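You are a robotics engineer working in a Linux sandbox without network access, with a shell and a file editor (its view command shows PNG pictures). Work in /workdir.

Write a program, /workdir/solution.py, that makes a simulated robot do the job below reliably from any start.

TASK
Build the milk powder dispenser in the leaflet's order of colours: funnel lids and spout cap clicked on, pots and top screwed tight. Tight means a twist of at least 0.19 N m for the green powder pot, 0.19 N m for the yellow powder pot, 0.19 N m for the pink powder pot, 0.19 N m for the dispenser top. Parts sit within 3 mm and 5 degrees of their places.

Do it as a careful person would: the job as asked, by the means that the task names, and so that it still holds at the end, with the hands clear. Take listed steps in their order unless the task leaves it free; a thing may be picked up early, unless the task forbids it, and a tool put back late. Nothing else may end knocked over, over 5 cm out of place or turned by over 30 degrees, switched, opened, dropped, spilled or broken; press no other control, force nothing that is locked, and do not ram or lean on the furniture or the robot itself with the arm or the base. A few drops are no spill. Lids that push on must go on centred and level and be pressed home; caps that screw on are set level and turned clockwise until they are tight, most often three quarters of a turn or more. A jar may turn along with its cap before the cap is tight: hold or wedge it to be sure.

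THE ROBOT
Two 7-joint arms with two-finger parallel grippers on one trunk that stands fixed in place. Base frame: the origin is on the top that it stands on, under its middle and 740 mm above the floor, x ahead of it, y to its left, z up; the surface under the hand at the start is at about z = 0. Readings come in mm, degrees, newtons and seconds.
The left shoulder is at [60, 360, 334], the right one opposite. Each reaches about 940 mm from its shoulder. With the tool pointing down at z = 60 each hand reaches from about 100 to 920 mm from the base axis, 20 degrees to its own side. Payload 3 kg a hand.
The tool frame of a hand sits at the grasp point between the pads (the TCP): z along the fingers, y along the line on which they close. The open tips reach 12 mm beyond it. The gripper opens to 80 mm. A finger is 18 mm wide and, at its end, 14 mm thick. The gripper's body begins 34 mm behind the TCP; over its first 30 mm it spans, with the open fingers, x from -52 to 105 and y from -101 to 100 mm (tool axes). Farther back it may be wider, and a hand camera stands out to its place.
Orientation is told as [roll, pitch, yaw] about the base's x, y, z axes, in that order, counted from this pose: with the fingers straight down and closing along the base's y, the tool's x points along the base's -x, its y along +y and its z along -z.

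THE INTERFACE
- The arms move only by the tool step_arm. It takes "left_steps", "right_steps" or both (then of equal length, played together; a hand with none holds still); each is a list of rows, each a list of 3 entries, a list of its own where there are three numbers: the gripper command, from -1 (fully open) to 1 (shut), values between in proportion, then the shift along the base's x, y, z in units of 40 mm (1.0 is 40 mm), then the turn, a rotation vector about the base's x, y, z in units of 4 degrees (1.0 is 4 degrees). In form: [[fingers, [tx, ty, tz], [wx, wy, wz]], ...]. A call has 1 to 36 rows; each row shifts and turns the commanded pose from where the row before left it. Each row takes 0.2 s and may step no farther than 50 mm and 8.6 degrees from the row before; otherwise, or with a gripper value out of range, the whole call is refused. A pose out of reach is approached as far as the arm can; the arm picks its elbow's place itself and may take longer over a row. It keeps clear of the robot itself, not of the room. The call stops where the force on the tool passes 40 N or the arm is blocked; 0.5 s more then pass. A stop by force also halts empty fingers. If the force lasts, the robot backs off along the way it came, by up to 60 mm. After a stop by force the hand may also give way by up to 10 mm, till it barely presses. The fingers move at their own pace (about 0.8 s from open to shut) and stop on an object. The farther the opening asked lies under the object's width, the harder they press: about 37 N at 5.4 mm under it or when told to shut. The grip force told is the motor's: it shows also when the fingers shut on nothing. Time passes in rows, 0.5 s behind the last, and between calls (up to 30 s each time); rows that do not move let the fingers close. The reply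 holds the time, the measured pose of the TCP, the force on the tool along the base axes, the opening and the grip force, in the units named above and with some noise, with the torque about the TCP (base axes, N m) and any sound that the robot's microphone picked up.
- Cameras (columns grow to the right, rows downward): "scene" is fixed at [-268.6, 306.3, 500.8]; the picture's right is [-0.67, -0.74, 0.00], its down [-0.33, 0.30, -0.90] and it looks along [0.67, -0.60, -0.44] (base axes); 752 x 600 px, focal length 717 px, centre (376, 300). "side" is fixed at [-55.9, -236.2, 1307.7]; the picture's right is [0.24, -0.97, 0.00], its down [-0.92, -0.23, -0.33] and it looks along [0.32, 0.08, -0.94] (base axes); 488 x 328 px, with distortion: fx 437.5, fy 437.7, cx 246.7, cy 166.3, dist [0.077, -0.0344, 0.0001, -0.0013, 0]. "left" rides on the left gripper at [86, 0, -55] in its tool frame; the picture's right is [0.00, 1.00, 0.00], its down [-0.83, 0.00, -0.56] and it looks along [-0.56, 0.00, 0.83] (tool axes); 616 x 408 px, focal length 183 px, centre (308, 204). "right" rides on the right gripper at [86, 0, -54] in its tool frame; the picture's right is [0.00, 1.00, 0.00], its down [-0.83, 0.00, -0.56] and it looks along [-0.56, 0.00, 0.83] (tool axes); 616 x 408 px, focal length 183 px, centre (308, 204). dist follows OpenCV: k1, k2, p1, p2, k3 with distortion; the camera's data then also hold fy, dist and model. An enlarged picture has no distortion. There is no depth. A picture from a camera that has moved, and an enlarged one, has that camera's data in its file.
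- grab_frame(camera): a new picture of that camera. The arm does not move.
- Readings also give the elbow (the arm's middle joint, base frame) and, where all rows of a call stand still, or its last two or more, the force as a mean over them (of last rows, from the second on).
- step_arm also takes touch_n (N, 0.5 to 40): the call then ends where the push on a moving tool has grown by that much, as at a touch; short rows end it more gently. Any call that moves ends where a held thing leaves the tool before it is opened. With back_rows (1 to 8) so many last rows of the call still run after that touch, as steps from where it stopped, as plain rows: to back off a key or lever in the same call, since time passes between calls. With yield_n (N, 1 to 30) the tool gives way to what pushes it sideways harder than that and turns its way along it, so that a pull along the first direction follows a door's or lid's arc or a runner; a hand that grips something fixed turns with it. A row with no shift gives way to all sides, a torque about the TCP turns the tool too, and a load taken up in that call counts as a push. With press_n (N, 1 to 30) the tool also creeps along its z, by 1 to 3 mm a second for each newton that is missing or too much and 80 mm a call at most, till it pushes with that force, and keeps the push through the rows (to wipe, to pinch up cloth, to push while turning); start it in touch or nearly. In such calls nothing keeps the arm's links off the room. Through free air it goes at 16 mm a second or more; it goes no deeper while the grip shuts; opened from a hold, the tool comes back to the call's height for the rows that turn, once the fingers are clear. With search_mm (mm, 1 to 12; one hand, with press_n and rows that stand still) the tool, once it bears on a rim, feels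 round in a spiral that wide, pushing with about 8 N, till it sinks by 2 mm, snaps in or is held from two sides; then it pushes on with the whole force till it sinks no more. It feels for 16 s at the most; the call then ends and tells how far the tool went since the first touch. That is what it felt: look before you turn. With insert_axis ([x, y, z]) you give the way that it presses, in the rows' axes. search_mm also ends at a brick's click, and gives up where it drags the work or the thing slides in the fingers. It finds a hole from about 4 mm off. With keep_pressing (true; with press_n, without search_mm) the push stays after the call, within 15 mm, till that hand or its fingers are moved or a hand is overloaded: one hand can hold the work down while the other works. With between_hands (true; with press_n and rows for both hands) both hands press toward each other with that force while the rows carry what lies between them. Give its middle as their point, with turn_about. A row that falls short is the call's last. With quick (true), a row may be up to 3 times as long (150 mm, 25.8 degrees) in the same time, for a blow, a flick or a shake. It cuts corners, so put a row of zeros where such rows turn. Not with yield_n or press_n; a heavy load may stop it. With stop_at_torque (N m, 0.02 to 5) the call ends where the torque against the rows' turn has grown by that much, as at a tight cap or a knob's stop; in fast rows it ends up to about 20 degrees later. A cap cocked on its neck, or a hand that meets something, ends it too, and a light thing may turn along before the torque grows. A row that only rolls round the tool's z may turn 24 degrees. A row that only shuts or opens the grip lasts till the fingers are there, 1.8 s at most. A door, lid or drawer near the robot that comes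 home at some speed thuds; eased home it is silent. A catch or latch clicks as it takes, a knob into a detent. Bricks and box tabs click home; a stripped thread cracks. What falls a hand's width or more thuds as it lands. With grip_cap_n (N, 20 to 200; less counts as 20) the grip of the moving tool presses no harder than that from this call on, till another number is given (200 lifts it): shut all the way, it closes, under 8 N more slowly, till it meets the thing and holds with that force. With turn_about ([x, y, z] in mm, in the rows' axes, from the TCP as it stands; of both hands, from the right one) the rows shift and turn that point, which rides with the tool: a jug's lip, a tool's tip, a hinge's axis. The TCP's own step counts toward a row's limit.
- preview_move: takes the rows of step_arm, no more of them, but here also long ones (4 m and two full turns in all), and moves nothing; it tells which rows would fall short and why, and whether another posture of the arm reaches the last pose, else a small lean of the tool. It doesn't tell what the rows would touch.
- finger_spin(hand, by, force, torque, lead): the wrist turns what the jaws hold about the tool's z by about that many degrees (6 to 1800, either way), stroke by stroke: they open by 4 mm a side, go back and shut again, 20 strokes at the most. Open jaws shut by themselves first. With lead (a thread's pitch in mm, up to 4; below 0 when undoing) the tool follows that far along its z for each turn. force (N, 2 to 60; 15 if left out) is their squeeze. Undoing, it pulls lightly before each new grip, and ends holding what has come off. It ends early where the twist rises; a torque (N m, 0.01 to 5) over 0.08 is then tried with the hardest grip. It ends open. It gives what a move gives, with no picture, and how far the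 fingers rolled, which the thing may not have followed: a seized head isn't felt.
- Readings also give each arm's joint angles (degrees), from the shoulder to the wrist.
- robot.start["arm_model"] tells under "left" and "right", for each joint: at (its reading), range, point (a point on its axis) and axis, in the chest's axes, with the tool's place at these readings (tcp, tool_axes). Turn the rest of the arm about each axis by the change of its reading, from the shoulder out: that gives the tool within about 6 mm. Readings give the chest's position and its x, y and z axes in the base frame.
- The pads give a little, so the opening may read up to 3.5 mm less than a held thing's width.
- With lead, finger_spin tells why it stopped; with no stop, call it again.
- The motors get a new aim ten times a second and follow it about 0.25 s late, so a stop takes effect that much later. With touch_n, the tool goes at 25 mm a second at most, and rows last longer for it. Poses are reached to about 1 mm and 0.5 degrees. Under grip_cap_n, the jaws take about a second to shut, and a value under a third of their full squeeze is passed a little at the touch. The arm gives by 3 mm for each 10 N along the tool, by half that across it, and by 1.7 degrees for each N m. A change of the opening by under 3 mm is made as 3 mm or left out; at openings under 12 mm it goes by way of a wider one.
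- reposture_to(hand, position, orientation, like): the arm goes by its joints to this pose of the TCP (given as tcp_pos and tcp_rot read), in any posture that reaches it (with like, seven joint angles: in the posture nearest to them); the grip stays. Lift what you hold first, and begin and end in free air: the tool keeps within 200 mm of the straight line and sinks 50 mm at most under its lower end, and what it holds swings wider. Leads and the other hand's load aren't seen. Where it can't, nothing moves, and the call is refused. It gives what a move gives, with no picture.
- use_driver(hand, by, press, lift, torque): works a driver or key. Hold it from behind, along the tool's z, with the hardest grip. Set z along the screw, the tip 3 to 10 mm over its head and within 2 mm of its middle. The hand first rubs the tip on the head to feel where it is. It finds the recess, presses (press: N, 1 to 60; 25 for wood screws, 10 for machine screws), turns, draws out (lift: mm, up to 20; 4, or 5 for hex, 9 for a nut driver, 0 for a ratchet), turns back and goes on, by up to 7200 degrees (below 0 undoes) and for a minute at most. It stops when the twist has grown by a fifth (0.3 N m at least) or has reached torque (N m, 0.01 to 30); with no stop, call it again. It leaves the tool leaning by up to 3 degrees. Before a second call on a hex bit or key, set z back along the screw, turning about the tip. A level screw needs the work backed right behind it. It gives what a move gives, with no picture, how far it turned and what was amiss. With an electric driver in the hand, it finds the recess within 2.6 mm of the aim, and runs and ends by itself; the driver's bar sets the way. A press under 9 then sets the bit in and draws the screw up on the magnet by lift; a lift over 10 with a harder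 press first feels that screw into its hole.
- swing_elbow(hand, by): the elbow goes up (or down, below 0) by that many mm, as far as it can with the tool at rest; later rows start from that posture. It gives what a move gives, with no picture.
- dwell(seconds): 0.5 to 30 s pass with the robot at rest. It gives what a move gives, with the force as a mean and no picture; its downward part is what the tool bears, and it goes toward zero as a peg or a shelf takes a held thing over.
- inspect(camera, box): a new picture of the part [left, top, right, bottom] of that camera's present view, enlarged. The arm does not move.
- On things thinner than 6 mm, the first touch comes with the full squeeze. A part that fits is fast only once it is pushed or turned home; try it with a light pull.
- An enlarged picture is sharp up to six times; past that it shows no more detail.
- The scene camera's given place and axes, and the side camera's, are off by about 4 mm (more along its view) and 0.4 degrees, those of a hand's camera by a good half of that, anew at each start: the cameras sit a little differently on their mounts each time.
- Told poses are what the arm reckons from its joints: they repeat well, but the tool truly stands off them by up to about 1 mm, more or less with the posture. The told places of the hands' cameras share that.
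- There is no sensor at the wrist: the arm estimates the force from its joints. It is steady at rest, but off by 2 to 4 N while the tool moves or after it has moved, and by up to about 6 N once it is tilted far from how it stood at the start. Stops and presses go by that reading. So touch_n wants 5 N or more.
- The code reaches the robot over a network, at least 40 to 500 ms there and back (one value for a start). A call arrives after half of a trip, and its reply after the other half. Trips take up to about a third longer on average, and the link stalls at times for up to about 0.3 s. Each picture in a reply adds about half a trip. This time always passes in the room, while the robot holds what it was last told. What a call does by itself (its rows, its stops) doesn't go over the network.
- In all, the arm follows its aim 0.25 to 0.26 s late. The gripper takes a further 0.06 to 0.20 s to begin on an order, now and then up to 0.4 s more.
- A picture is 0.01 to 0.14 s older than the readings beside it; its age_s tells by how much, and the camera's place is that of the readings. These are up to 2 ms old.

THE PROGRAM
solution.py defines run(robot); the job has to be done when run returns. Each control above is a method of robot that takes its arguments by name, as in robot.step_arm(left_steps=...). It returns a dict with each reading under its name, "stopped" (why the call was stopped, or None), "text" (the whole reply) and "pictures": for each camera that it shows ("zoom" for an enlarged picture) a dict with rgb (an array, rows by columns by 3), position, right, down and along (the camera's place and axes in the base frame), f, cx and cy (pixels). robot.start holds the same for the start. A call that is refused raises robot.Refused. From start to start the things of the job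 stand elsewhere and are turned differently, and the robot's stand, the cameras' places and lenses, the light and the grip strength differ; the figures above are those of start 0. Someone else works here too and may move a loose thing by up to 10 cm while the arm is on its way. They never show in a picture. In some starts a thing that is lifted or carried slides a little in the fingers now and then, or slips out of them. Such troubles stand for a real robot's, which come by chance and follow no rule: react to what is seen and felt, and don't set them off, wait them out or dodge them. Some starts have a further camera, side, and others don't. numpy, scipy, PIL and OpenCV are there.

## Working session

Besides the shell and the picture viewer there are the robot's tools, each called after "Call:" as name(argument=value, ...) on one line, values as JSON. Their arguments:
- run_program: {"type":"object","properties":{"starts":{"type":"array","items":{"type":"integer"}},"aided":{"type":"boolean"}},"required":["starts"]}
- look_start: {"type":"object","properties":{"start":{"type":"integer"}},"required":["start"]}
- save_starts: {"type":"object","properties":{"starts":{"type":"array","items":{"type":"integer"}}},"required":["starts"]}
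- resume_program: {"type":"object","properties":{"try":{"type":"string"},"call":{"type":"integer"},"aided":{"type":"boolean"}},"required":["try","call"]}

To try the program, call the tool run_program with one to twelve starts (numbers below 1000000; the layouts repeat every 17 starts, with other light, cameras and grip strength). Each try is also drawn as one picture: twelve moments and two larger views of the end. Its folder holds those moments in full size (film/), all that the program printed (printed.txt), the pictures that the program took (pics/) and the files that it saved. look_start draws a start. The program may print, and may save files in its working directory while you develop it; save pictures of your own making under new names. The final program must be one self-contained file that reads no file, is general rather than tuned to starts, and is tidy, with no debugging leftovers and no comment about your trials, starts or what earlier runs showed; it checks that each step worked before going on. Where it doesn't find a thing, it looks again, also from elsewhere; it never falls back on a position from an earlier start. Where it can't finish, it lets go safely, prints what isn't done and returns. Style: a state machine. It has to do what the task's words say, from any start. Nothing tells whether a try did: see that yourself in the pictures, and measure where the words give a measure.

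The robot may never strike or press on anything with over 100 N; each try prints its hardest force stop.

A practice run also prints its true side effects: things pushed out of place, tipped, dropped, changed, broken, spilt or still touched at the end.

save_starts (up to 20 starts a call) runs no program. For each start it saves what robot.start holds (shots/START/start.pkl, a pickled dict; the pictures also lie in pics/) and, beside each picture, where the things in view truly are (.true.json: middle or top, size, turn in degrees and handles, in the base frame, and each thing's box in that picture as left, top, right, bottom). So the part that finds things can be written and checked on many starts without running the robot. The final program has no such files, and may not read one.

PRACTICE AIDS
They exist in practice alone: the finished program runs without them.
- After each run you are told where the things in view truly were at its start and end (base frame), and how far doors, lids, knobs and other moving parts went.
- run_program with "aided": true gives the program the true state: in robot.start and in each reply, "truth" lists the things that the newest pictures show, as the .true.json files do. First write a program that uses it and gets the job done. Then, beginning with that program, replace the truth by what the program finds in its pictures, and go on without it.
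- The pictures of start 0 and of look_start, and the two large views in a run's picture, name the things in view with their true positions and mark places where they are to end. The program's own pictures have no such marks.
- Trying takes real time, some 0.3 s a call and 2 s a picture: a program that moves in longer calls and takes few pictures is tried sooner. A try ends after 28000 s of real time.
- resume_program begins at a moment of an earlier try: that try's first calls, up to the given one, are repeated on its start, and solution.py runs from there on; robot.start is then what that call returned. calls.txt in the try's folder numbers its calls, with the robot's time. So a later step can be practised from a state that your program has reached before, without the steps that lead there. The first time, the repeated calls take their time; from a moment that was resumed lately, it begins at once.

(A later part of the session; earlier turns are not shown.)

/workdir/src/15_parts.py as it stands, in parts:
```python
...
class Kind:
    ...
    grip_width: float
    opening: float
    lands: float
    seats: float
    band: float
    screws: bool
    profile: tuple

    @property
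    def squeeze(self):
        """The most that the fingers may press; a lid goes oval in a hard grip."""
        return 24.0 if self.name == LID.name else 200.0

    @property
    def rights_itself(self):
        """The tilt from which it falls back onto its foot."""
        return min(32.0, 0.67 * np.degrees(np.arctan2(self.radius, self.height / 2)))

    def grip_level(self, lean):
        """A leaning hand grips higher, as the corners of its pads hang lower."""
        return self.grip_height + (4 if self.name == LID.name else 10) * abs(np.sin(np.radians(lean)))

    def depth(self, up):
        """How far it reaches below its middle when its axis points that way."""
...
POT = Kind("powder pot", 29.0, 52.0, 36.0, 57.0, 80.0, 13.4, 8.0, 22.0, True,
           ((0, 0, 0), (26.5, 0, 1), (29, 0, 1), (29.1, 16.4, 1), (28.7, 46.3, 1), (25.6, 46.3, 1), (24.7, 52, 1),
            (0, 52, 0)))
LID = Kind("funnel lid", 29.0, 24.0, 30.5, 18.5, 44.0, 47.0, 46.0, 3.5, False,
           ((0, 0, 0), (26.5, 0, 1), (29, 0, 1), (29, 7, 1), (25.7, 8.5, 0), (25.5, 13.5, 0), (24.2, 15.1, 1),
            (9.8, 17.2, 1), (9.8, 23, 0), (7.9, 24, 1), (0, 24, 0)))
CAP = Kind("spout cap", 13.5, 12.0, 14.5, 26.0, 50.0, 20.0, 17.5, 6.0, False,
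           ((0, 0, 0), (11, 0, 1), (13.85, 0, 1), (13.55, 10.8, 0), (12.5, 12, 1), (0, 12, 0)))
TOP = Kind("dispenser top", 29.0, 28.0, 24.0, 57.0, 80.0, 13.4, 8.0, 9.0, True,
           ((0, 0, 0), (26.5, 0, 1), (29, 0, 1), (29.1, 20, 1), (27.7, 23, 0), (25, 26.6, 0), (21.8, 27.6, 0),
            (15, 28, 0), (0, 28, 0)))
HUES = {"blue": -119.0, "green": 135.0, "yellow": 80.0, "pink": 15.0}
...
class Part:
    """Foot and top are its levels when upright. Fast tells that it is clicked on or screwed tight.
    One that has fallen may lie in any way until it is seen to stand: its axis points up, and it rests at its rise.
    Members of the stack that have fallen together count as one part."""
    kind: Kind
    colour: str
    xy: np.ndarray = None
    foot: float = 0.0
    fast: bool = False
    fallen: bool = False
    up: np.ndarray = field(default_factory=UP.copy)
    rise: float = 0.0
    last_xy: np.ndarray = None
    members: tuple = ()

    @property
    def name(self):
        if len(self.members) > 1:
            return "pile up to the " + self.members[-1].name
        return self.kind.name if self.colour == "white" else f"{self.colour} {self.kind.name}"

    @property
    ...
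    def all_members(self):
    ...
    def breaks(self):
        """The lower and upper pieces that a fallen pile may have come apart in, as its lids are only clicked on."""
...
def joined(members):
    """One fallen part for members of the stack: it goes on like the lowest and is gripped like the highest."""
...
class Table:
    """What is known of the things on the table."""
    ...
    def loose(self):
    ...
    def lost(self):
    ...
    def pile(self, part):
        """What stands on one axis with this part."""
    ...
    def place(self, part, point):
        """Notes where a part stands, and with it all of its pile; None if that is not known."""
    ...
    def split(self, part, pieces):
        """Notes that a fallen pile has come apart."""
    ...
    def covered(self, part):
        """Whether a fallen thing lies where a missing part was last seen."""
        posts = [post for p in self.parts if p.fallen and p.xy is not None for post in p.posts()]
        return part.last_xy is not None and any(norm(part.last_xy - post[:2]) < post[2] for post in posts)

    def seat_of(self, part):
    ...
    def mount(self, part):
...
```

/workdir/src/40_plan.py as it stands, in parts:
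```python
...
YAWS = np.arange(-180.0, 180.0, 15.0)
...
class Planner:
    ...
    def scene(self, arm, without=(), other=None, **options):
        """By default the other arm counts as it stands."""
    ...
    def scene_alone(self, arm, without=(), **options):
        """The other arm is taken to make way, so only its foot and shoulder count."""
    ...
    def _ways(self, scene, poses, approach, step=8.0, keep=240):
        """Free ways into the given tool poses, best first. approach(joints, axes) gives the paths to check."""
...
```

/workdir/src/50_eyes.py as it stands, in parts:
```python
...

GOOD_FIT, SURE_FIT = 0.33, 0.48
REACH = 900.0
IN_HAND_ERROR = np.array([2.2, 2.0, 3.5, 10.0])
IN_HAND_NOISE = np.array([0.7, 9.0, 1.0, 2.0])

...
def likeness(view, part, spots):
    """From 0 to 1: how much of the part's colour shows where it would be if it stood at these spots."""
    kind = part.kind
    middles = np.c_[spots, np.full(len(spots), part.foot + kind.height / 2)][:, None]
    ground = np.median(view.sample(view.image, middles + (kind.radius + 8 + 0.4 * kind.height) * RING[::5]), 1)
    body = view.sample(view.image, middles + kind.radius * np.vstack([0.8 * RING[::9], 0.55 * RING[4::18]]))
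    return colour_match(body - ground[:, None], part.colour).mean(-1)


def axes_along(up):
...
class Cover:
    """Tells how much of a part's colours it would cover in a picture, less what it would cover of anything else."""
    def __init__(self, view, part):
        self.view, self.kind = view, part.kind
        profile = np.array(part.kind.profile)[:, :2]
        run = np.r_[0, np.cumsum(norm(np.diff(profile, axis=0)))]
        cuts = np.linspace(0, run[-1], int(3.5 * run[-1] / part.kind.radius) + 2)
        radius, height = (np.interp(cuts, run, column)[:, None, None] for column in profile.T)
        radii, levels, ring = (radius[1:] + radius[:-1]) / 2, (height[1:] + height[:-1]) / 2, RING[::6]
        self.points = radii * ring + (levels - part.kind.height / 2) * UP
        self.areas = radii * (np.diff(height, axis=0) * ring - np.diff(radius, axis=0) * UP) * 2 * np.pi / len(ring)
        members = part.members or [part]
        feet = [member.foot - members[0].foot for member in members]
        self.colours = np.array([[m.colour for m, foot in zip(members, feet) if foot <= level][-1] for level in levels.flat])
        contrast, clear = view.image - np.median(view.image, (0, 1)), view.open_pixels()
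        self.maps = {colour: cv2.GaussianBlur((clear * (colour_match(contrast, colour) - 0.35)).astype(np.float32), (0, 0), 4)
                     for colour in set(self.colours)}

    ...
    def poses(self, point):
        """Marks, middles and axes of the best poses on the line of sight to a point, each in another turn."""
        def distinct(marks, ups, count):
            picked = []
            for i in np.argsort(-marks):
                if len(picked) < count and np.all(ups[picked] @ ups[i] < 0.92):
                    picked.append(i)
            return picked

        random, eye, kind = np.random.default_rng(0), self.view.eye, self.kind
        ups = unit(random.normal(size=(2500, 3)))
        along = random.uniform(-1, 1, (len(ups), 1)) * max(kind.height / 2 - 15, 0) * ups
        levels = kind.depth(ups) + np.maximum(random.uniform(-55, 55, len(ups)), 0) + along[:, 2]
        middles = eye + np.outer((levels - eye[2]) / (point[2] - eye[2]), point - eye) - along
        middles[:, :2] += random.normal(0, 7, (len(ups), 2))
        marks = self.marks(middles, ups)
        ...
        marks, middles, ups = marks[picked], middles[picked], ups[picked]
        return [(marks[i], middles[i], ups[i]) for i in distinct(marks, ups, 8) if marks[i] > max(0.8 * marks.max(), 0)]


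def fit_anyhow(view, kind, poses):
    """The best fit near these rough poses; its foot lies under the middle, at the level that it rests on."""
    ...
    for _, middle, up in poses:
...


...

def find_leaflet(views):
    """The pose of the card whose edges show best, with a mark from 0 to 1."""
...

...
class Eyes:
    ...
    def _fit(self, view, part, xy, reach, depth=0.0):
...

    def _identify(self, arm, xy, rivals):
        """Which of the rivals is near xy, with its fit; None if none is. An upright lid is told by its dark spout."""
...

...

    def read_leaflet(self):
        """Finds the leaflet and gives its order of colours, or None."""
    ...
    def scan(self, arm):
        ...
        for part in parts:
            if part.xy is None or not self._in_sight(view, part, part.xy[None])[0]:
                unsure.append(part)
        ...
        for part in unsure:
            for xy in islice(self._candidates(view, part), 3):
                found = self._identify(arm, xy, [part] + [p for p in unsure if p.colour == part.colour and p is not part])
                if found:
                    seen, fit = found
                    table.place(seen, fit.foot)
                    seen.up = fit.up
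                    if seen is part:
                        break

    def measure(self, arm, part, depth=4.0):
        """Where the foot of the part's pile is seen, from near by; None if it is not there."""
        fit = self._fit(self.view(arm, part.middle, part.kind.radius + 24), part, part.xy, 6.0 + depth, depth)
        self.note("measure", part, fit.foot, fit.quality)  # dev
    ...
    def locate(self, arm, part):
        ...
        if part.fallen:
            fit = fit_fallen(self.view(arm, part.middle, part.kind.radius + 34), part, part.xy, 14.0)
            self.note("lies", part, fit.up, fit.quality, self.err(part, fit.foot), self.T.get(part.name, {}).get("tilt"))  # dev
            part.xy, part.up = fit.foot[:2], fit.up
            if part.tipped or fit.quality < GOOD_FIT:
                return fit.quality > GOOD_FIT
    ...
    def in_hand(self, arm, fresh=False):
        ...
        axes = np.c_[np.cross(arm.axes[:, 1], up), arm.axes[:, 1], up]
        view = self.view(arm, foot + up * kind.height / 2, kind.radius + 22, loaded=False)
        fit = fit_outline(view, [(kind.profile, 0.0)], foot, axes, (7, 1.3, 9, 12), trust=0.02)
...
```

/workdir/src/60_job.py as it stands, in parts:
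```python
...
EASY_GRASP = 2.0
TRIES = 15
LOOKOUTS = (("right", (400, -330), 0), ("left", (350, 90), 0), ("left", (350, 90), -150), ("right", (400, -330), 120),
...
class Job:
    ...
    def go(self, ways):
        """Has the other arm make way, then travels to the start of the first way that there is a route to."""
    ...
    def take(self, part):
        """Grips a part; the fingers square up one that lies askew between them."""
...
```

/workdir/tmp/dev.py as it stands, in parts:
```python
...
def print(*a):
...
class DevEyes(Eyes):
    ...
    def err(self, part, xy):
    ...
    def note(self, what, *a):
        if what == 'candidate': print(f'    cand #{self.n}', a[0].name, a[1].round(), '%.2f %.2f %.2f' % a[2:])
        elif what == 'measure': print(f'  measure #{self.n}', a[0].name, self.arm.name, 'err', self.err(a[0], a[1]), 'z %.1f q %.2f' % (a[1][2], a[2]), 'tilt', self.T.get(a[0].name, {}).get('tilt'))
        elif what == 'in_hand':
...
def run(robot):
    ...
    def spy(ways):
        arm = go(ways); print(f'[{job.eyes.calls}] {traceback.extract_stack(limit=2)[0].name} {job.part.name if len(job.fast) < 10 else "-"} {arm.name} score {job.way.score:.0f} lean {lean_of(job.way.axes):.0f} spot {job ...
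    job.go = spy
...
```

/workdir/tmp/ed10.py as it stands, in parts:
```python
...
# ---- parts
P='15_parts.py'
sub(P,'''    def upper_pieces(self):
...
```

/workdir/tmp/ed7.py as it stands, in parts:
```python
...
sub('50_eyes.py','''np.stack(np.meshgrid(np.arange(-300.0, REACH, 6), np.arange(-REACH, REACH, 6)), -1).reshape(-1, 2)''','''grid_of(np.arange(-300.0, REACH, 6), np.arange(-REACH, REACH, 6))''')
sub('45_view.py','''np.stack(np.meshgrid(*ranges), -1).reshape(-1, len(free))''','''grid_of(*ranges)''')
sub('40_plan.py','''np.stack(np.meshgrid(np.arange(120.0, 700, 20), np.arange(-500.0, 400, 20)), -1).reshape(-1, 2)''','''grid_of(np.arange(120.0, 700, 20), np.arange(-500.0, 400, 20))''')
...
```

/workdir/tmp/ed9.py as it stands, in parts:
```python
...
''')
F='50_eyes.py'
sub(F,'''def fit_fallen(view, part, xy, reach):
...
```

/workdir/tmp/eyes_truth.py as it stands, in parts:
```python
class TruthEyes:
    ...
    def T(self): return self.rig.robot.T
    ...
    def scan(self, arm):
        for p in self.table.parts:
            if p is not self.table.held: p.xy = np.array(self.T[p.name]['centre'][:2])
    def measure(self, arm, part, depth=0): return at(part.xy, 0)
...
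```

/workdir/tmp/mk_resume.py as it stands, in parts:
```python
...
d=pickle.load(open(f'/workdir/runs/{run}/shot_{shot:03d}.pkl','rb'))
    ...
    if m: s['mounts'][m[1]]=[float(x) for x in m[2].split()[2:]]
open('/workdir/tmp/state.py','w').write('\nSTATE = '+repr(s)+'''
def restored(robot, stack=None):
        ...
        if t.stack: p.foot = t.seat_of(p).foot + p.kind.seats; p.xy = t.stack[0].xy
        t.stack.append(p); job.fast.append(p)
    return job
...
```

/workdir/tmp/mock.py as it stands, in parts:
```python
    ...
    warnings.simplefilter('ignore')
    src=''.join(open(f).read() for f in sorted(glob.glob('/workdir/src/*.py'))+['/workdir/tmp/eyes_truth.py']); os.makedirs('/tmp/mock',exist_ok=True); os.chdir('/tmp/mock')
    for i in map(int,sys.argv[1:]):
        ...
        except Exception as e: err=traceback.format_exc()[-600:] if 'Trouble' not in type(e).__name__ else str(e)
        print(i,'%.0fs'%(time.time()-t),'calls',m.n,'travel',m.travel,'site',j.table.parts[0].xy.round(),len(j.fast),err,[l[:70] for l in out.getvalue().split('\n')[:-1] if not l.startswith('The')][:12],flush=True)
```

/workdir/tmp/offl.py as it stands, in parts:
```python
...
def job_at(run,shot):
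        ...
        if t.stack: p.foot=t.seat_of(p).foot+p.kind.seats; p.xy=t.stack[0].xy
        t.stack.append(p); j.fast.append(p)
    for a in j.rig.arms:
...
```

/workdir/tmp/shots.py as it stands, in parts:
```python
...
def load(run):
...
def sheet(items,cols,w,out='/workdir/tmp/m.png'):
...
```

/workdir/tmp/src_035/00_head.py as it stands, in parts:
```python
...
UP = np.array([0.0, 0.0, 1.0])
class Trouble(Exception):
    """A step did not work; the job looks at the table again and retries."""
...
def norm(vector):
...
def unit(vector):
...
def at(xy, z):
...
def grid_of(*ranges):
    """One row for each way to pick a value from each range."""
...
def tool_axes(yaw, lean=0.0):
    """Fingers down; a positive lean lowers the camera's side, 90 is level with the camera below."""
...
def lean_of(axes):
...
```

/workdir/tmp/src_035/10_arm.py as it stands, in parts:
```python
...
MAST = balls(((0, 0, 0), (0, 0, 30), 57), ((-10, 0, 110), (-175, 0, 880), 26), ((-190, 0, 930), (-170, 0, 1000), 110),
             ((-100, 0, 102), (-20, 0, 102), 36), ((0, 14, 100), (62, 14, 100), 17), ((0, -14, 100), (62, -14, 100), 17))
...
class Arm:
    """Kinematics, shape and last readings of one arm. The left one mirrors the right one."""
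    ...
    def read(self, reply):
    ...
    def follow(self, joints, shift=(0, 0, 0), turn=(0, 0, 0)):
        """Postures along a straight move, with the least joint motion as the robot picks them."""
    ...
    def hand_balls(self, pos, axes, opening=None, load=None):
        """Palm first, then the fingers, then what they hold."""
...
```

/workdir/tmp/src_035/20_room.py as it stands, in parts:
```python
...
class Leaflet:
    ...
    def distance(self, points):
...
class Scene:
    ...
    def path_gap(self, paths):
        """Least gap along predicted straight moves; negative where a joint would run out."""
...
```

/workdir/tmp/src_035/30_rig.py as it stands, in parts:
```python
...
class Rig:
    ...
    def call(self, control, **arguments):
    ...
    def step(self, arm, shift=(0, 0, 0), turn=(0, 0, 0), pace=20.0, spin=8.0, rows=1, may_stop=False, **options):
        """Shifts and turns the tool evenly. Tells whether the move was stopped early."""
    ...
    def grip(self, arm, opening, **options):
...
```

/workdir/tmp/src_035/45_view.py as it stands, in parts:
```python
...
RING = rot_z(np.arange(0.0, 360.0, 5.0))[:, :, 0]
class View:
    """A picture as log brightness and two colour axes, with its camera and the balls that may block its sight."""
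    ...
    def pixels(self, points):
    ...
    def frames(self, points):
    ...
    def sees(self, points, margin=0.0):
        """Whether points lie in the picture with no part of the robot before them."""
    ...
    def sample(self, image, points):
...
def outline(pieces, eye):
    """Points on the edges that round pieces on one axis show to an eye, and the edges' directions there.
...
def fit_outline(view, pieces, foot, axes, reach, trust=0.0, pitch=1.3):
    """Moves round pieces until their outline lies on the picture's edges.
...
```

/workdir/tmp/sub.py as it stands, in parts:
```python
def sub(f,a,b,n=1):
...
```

```bash
cd /workdir; cat > tmp/ed11.py <<'EOF'
import sys,re; sys.path.insert(0,'/workdir/tmp')
from sub import sub
P='15_parts.py'
sub(P,'''        """Whether a fallen thing lies where a missing part was last seen."""
        posts = [post for p in self.parts if p.fallen and p.xy is not None for post in p.posts()]
        return part.last_xy is not None and any(norm(part.last_xy - post[:2]) < post[2] for post in posts)
''','''        """Whether a tipped thing lies where a missing part was last seen."""
        posts = [post for p in self.parts if p.tipped for post in p.posts()]
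        return part.last_xy is not None and not part.members and any(norm(part.last_xy - p[:2]) < p[2] for p in posts)
''')
sub('45_view.py','''    up: np.ndarray
    quality: float
''','''    up: np.ndarray
    quality: float
    cover: float = 0.0
''')
E='50_eyes.py'
s=open('/workdir/src/'+E).read()
a=s.index('def fit_anyhow'); b=s.index('def find_leaflet')
s=s[:a]+'''def fit_lying(view, kind, middle, up, reach, pitch=1.3):
    """A fit near this pose; its foot lies under the middle, at the level that the part rests on."""
    fit = fit_outline(view, [(kind.profile, 0.0)], middle - up * kind.height / 2, axes_along(up), reach, pitch=pitch)
    middle = fit.foot + fit.up * kind.height / 2
    sight, rise = view.eye - middle, middle[2] - kind.depth(fit.up)
    return replace(fit, foot=at(middle, rise) if rise > 2 + 0.025 * sight[2] else at(middle - sight * rise / sight[2], 0))


def fit_fallen(view, part, point, reach):
    """The best fit among the ways in which a part can lie on the line of sight to a point.

    Plain poses go before odd ones. A closed top shows its upright outline also when the part is upside down, so
    that one has to win clearly."""
    kind, cover = part.kind, Cover(view, part)

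    def plain(up, reach, pitch=1.3):
        middle = at(point, kind.depth(up))
        level = middle[2] + max(kind.height / 2 - POT.height / 2, 0) * abs(up[2])
        xy = view.eye + (point - view.eye) * (view.eye[2] - level) / (view.eye[2] - point[2])
        return fit_lying(view, kind, at(xy, middle[2]), up, reach, pitch)

    fits = [plain(up, (reach, reach, 0, 0)) for up in (UP, -UP)]
    if kind is LID:
        leaning = fit_lying(view, kind, at(fits[1].foot, kind.height / 2), -UP, (6, 6, 0, 30, 30), 2.0)
        fits += [replace(leaning, foot=at(leaning.foot, 0))] * int(leaning.up[2] > -0.98)
    elif kind.height <= POT.height:
        fits += [plain(up, (0, reach, reach, 0, 15), 2.0) for up in RING[::6]]
    poses = cover.poses(point)
    if len(part.members) < 2:
        poses = [(middle, sign * up) for middle, up in poses[:4] for sign in (1, -1)]
    tilt = min(10.0, 500 / kind.height)
    odd = [fit_lying(view, kind, *pose, (4, 4, 4, tilt, tilt), 1.5) for pose in poses]
    for fit in fits + odd:
        fit.cover = cover.marks((fit.foot + kind.depth(fit.up) * UP)[None], fit.up[None])[0]
    FITS[:] = [fits, odd]  # dev
    fits += [replace(fit, quality=fit.quality - ODD_POSE) for fit in odd]
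    return max(fits, key=lambda fit: fit.quality + 0.09 * (kind in (CAP, TOP) and fit.up[2] < -0.5))


'''+s[b:]
open('/workdir/src/'+E,'w').write(s)
sub(E,'''GOOD_FIT, SURE_FIT = 0.33, 0.48
''','''GOOD_FIT, SURE_FIT = 0.33, 0.48
ODD_POSE = 0.03
FITS = []  # dev
''')
sub(E,'''        """Marks, middles and axes of the best poses''','''        """Middles and axes of the best poses''')
sub(E,'''[(marks[i], middles[i], ups[i]) for i in''','''[(middles[i], ups[i]) for i in''')
sub(E,'''        members = part.members or [part]
''','''        members = part.all_members
''')
sub(E,'''    middles = np.c_[spots, np.full(len(spots), part.foot + kind.height / 2)][:, None]
    ground = np.median(view.sample(view.image, middles + (kind.radius + 8 + 0.4 * kind.height) * RING[::5]), 1)
''','''    half = min(kind.height, POT.height) / 2
    middles = np.c_[spots, np.full(len(spots), part.top - half)][:, None]
    ground = np.median(view.sample(view.image, middles + (kind.radius + 8 + 0.8 * half) * RING[::5]), 1)
''')
s=open('/workdir/src/'+E).read()
a=s.index('    def _identify'); b=s.index('    def read_leaflet')
s=s[:a]+'''    def _standing(self, view, part, fit):
        """Whether a part that seems upright on the table shows the dark mouth of a spout just if it has one."""
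        mouth = fit.foot + (part.top - 1) * UP
        inner, outer = (np.median(view.sample(view.image, mouth + radius * RING[::9])[:, 0]) for radius in (4, 17))
        return part.foot > 0 or fit.up[2] < 0.98 or (inner < outer - 0.4) == (part.all_members[-1].kind is LID)

    def _identify(self, arm, point, rivals):
        """Notes the place of that one of the rivals which is near a point, if any. Tells which it was."""
        view = self.view(arm, point, max(70.0, rivals[0].kind.height + 10))
        found = []
        for rival in rivals:
            for pieces in [[rival], *rival.breaks()]:
                for part in (piece for piece in pieces if piece.colour == rival.colour):
                    fit = fit_fallen(view, part, point, 22.0) if part.fallen else self._fit(view, part, point, 22.0)
                    self.note("candidate", part, point, fit)  # dev
                    if fit.quality > SURE_FIT and self._standing(view, part, fit) and (part is rival or not fit.foot[2]):
                        found.append((fit, part, rival, pieces))
        if not found:
            return None
        most = max(1.0, *(fit.cover for fit, *_ in found))
        mark = lambda fit, part, rival, _: fit.quality + 0.3 * fit.cover / most + 0.05 * (part is rival)
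        fit, part, rival, pieces = max(found, key=lambda each: mark(*each))
        if part is not rival:
            self.table.split(rival, pieces)
        self.table.place(part, fit.foot)
        part.up, part.rise = fit.up, fit.foot[2]
        return rival

    def _in_sight(self, view, part, spots, others):
        """Whether the part would show at these spots, in line with none of the others."""
        middles = np.c_[spots, np.full(len(spots), part.foot + part.kind.height / 2)]
        sight = middles[:, None] + np.linspace(0, 0.9, 30)[:, None] * (view.eye - middles)[:, None]
        shown = view.sees(middles[:, None] + part.kind.radius * RING[::9]).all(-1)
        shown &= self.table.leaflet.distance(sight).min(-1) > 12
        for other in others:
            half = min(other.kind.height, POT.height) / 2
            for point in other.middle + np.outer([-1, 0, 1], (other.kind.height / 2 - half) * other.up):
                shown &= norm(np.cross(unit(middles - view.eye), point - view.eye)) > np.hypot(other.kind.radius, half) + 6
        return shown

    def _others(self, part):
        """What else is known to be on the table."""
        return [p for p in self.table.parts if p.xy is not None and p not in [self.table.held, *self.table.pile(part)]]

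    def _candidates(self, view, part):
        """Points that show the part's colour and that no known part accounts for, best first.

        A fallen part may lie against things of other colours; a fallen pile is looked for by one pot."""
        others = self._others(part)
        if part.fallen:
            others = [p for p in others if part.colour in [member.colour for member in p.all_members]]
        if len(part.members) > 1:
            part = Part(POT, part.colour, fallen=True)
        spots = grid_of(np.arange(-300.0, REACH, 6), np.arange(-REACH, REACH, 6))
        spots = spots[(norm(spots) < REACH) & view.frames(np.c_[spots, np.full(len(spots), part.foot)])]
        if part.xy is not None:
            spots = spots[(norm(spots - part.xy) < 130) & (norm(spots - part.xy) > 30)]
        marks = likeness(view, part, spots) if len(spots) else np.zeros(0)
        spots = spots[np.argsort(-marks)[:min((marks > (0.35 if part.fallen else 0.6)).sum(), 1500)]]
        while len(spots := spots[self._in_sight(view, part, spots, others)]):
            near = norm(spots - spots[0]) < 1.6 * part.kind.radius
            yield at(spots[near][:12].mean(0), part.foot + part.kind.height / 2)
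            spots = spots[~near]

'''+s[b:]
open('/workdir/src/'+E,'w').write(s)
sub(E,'''not self._in_sight(view, part, part.xy[None])[0]:''','''not self._in_sight(view, part, part.xy[None], self._others(part))[0]:''')
sub(E,'''            for xy in islice(self._candidates(view, part), 3):
                found = self._identify(arm, xy, [part] + [p for p in unsure if p.colour == part.colour and p is not part])
                if found:
                    seen, fit = found
                    table.place(seen, fit.foot)
                    seen.up = fit.up
                    if seen is part:
                        break
''','''            for point in islice(self._candidates(view, part), 3 * (part in table.parts)):
                rivals = [p for p in unsure if p.colour == part.colour and p is not part and p in table.parts]
                if self._identify(arm, point, [part, *rivals]) is part:
                    break
''')
sub(E,'''            fit = fit_fallen(self.view(arm, part.middle, part.kind.radius + 34), part, part.xy, 14.0)
            self.note("lies", part, fit.up, fit.quality, self.err(part, fit.foot), self.T.get(part.name, {}).get("tilt"))  # dev
            part.xy, part.up = fit.foot[:2], fit.up
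''','''            fit = fit_fallen(self.view(arm, part.middle, part.kind.size + 34), part, part.middle, 14.0)
            self.note("lies", part, part.middle, fit)  # dev
            part.xy, part.up, part.rise = fit.foot[:2], fit.up, fit.foot[2]
''')
sub(E,'''self.view(arm, part.middle, part.kind.radius + 24)''','''self.view(arm, part.middle, part.kind.size + 24)''')
sub(E,'''kind.radius + 22, loaded=False)''','''kind.size + 22, loaded=False)''')
sub(P,'''    @property
    def squeeze(self):''','''    @property
    def size(self):
        return max(self.radius, self.height / 2)

    @property
    def squeeze(self):''')
EOF
python3 tmp/ed11.py
sed -i 's/; j.fast.append(p)/; p.fast=True/' tmp/offl.py; sed -i 's/; job.fast.append(p)/; p.fast = True/' tmp/mk_resume.py; sed -i 's/len(j.fast)/j.done/' tmp/mock.py; sed -i 's/len(job.fast) < 10/job.done < 10/' tmp/dev.py
sed -i 's/if p is not self.table.held: p.xy = np.array/if p is not self.table.held: p.last_xy = p.xy = np.array/' tmp/eyes_truth.py
python3 - <<'EOF'
import sys; sys.path.insert(0,'/workdir/tmp')
s=open('/workdir/tmp/dev.py').read()
s=s.replace("""        if what == 'candidate': print(f'    cand #{self.n}', a[0].name, a[1].round(), '%.2f %.2f %.2f' % a[2:])
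""","""        if what in ('candidate', 'lies'):
            part, point, fit = a; ts = [self.T.get(m.name) for m in part.all_members]; true = ''
            if all(ts):
                lo, hi = (np.array(t['centre']) for t in (ts[0], ts[-1])); true = f"true {lo.round()} tilt {ts[0]['tilt']}"
                if len(ts) > 1: true += f" {hi.round()} up {unit(hi - lo)}"
            print(f'    {what[:4]} #{self.n}', part.name, len(part.all_members), point.round(), '->', (fit.foot + part.kind.depth(fit.up) * UP).round(), 'rise %.0f' % fit.foot[2], 'up', fit.up, 'q %.2f c %.0f' % (fit.quality, fit.cover), true)
""")
open('/workdir/tmp/dev.py','w').write(s)
EOF
cat > tmp/t_any.py <<'EOF'
exec(open('/workdir/tmp/offl.py').read())
import cv2,json
from shots import sheet
np.set_printoptions(precision=2,suppress=True,linewidth=200)
def pic(run,n):
    f=glob.glob(f'/workdir/runs/{run}/pics/{n:03d}_*.png')[0]; c=json.load(open(f[:-4]+'.json')); c={k:np.array(v) for k,v in c.items()}
    c['rgb']=cv2.imread(f)[...,::-1].copy(); return c
ST=pickle.load(open('/workdir/shots/0/start.pkl','rb')); A=Arm('right',ST); P0=ST['pictures']['right']
LENS=A.axes.T@np.array([P0[k] for k in ('right','down','along')]).T
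def view_at(run,n,wide):
    c=pic(run,n); w=pic(run,wide); axes=np.array([w[k] for k in ('right','down','along')]).T@LENS.T
    pos=w['position']-axes@[86,0,-54.5]
    return View(c,c['position'].astype(float),np.vstack([A.hand_balls(pos,axes,80.0),MAST])),c['rgb']
def stack(n):
    t=Table(); st=[t.part(k,c) for c in HUES for k in (POT,LID)]; st[0].xy=np.zeros(2); t.stack=[st[0]]
    for p in st[1:n]: t.mount(p)
    return t.stack
def draw(im,v,kind,fit,col):
    axes=axes_along(fit.up); foot=fit.foot+UP*kind.depth(fit.up)-fit.up*kind.height/2
    pts,_,_=outline([(kind.profile,0.0)],(v.eye-foot)@axes)
    for p in v.pixels(foot+pts@axes.T): cv2.circle(im,(int(p[0]+.5),int(p[1]+.5)),1,col,-1)
def zooms(run,point,first):
    wide=None
    for f in sorted(glob.glob(f'/workdir/runs/{run}/pics/*.png')):
        n=int(os.path.basename(f)[:3])
        if 'zoom' not in f: wide=n; continue
        if n<first: continue
        c=json.load(open(f[:-4]+'.json')); d=np.array(point)-c['position']; z=d@c['along']
        u,v=c['f']*(d@c['right'])/z+c['cx'],c['f']*(d@c['down'])/z+c['cy']
        if z>0 and abs(u-308)<130 and abs(v-204)<100: yield n,wide
def rivals(p): return [p]+[q for b in p.breaks() for q in b if q.colour==p.colour]
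if __name__=='__main__':
  cases=[('035_start104',[229,-171,39],110,[Part(POT,'blue')],470),('035_start110',[482,-127,61],188,rivals(joined(stack(3))),999),
       ('035_start109',[421,-119,30],347,rivals(joined(stack(5))),999)]
  items=[]
  for run,point,first,parts,last in cases:
    zs=[z for z in zooms(run,point,first) if z[0]<last]; seen=[]
    for n,wide in zs:
        v,im=view_at(run,n,wide)
        if any(norm(v.eye-e)<20 for e in seen) or len(seen)>=5: continue
        seen.append(v.eye); best=None
        for part in parts:
            t0=time.time(); fit=fit_fallen(v,part,np.array(point)+[6,-6,0],22.0)
            print(run,n,'eye z %.0f'%v.eye[2],len(part.members),'foot',fit.foot.round(),'up',fit.up,'q %.2f c %.0f'%(fit.quality,fit.cover),'plain %.2f'%max(f.quality for f in FITS[0][:-len(FITS[1]) or None]),'%.1fs'%(time.time()-t0))
            if best is None or fit.quality>best[0]: best=(fit.quality,part,fit)
        if best: draw(im,v,best[1].kind,best[2],(255,0,0))
        items.append((im,f'{run[-3:]}:{n}'))
  sheet(items,4,400)
EOF
cd tmp; OPENBLAS_NUM_THREADS=1 python3 t_any.py
```

```text
035_start104 118 eye z 535 0 foot [ 225. -175.   21.] up [-0.2  -0.92 -0.33] q 0.44 c 2250 plain 0.44 5.7s
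035_start104 124 eye z 535 0 foot [ 226. -192.    0.] up [-0.53 -0.83 -0.19] q 0.48 c 2283 plain 0.46 5.0s
035_start104 130 eye z 534 0 foot [ 222. -188.    0.] up [-0.14 -0.34  0.93] q 0.60 c 2040 plain 0.42 5.1s
035_start104 136 eye z 535 0 foot [ 227. -192.    0.] up [-0.15 -0.33  0.93] q 0.61 c 2329 plain 0.44 5.0s
035_start104 141 eye z 535 0 foot [ 222. -190.    0.] up [-0.07 -0.31  0.95] q 0.54 c 2330 plain 0.44 5.1s
035_start110 189 eye z 534 3 foot [ 480. -126.    0.] up [-0.21  0.43  0.88] q 0.60 c 4436 plain 0.18 0.9s
035_start110 189 eye z 534 2 foot [ 476. -115.   37.] up [-0.21  0.43  0.88] q 0.58 c 3160 plain 0.24 1.6s
035_start110 196 eye z 534 3 foot [ 484. -130.    0.] up [-0.21  0.43  0.88] q 0.59 c 2422 plain 0.25 1.2s
035_start110 196 eye z 534 2 foot [ 481. -124.   32.] up [-0.14  0.45  0.88] q 0.53 c 2230 plain 0.31 2.5s
035_start110 199 eye z 534 3 foot [ 478. -128.    0.] up [-0.16  0.47  0.87] q 0.46 c 2376 plain 0.24 0.8s
035_start110 199 eye z 534 2 foot [ 474. -120.   39.] up [-0.04  0.56  0.83] q 0.45 c 2387 plain 0.32 2.5s
035_start110 203 eye z 534 3 foot [ 482. -133.    0.] up [-0.2   0.44  0.88] q 0.56 c 4563 plain 0.23 1.5s
035_start110 203 eye z 534 2 foot [ 477. -121.   38.] up [-0.2   0.43  0.88] q 0.54 c 3127 plain 0.27 1.9s
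035_start110 217 eye z 534 3 foot [ 482. -132.    0.] up [-0.21  0.43  0.88] q 0.57 c 2702 plain 0.27 1.1s
035_start110 217 eye z 534 2 foot [ 478. -121.   39.] up [-0.2  -0.    0.98] q 0.44 c 2418 plain 0.32 2.2s
035_start109 348 eye z 535 5 foot [ 405. -143.    0.] up [-0.08 -0.38  0.92] q 0.32 c 2281 plain 0.18 0.9s
035_start109 348 eye z 535 4 foot [ 417. -139.    0.] up [-0.17 -0.31  0.93] q 0.58 c 2332 plain 0.28 1.0s
035_start109 348 eye z 535 2 foot [ 425. -122.    0.] up [0. 0. 1.] q 0.71 c 2342 plain 0.71 1.8s
035_start109 356 eye z 534 5 foot [406. -98.   0.] up [-0.31  0.41  0.86] q 0.56 c 2402 plain 0.23 1.0s
035_start109 356 eye z 534 4 foot [408. -99.   0.] up [-0.23  0.31  0.92] q 0.57 c 2332 plain 0.36 1.0s
035_start109 356 eye z 534 2 foot [ 420. -116.    0.] up [0. 0. 1.] q 0.68 c 2375 plain 0.68 2.2s
035_start109 362 eye z 534 5 foot [422. -94.   0.] up [0.04 0.49 0.87] q 0.50 c 1669 plain 0.27 1.2s
035_start109 362 eye z 534 4 foot [ 422. -103.    0.] up [0.02 0.56 0.83] q 0.49 c 1782 plain 0.38 0.8s
035_start109 362 eye z 534 2 foot [ 422. -117.    0.] up [0. 0. 1.] q 0.68 c 1830 plain 0.68 2.2s
035_start109 365 eye z 534 5 foot [ 433. -181.    0.] up [-0. -0. -1.] q 0.22 c -1651 plain 0.22 0.7s
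035_start109 365 eye z 534 4 foot [ 423. -130.    0.] up [ 0.01 -0.49  0.87] q 0.40 c 2230 plain 0.29 0.8s
035_start109 365 eye z 534 2 foot [ 420. -113.    0.] up [0. 0. 1.] q 0.54 c 2099 plain 0.54 2.1s
035_start109 368 eye z 534 5 foot [ 419. -107.    0.] up [-0.13  0.75  0.65] q 0.42 c 2603 plain 0.23 0.8s
035_start109 368 eye z 534 4 foot [417. -91.   0.] up [-0.08  0.45  0.89] q 0.59 c 2336 plain 0.38 1.0s
035_start109 368 eye z 534 2 foot [ 421. -116.    0.] up [0. 0. 1.] q 0.71 c 2418 plain 0.71 1.8s
```

```bash
cd /workdir; cat > tmp/e20.py <<'EOF'

class Stop(BaseException): pass
class DropJob(Job):
    """Practice only: lets things fall on purpose, to try the recovery."""
    def __init__(self, robot):
        super().__init__(robot)
        self.rnd = np.random.default_rng(int(robot.start['pictures']['left']['rgb'].astype(int).sum()) + SALT)
        self.single_at = list(self.rnd.choice([1, 2, 3, 4], SINGLES, replace=False)); self.stack_at = [int(self.rnd.choice([2, 2, 4]))] * STACKS
        print('  PLAN', self.single_at, self.stack_at)
    def drop(self, shift):
        arm = self.arm; arm.opening = min(arm.width + 14, 80)
        try: self.rig.step(arm, shift, rows=3, may_stop=True)
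        except Trouble: pass
        self.rig.step(arm, 70 * UP, may_stop=True); self.rig.call('dwell', seconds=2.0)
        self.rig.grip(arm, 0.0); self.rig.call('grab_frame', camera='scene')
        raise Trouble('INJECTED DROP')
    def carry(self):
        arm, part = self.arm, self.table.held
        if self.done in self.single_at and not part.members:
            self.single_at.remove(self.done)
            for other in sorted(self.table.loose() + self.table.stack[-1:] * (self.done < 2), key=lambda p: norm(p.xy - arm.pos[:2])):
                xy = other.xy + self.rnd.uniform(12, 45) * RING[self.rnd.integers(72), :2]
                ways = self.plan._ways(self.plan.scene_alone(arm), [(at(xy, 118), tool_axes(y)) for y in YAWS], lambda j, a: j[:, None])
                if ways:
                    self.go(ways); print('  DROP', part.name, 'over', other.name, other.xy, xy)
                    self.drop(np.zeros(3))
        return super().carry()
    def tighten(self):
        if self.done in self.stack_at:
            self.stack_at.remove(self.done)
            arm = self.arm; self.take(self.part); self.rig.step(arm, 70 * UP, pace=10.0)
            tilt = self.rnd.uniform(20, 50)
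            for k in range(20):
                turn = tilt * RING[self.rnd.integers(72)]; path = arm.follow(arm.joints, turn=turn)
                if self.plan.scene(arm, self.table.stack).path_gap(path) > 5: break
            else: turn = np.zeros(3)
            self.rig.step(arm, turn=turn); print('  DROP stack', len(self.table.stack), turn)
            try: self.drop(np.zeros(3))
            finally: self.rig.step(arm, turn=-turn)
        return super().tighten()
    def decide(self):
        if not self.single_at and not self.stack_at and self.done >= 5 and not self.table.held and not self.table.lost() and not any(p.tipped for p in self.table.parts):
            raise Stop()
        return super().decide()
def run(robot):
    job = DropJob(robot); go = job.go
    def spy(ways):
        arm = go(ways); print(f'[{job.eyes.calls}] {traceback.extract_stack(limit=2)[0].name} {job.cargo and job.cargo.name} {arm.name} score {job.way.score:.0f} lean {lean_of(job.way.axes):.0f} {arm.pos.round()} spot {job.spot}'); return arm
    job.go = spy
    try: job.run()
    except Stop: print('RECOVERED')
SALT, SINGLES, STACKS = 0, 1, 1
EOF
sed -i 's/^TRIES = 15/TRIES = 15/' src/60_job.py
(OPENBLAS_NUM_THREADS=1 timeout 500 python3 tmp/mock.py 12 & OPENBLAS_NUM_THREADS=1 timeout 500 python3 tmp/mock.py 0; wait); echo "TRIES = 7" > tmp/few.py; sh tmp/build.sh tmp/dev.py tmp/e20.py tmp/few.py
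```

```text
0 25s calls 294 travel 80 site [ 484. -239.] 10  ['hold 90/101/11', 'hold 90/25/1', 'hold 45/0/10', 'hold 90/0/5']
12 58s calls 330 travel 101 site [380. -40.] 10  ['hold 45/101/8', 'hold 180/25/0', 'hold 45/0/12', 'hold 45/0/3']
```

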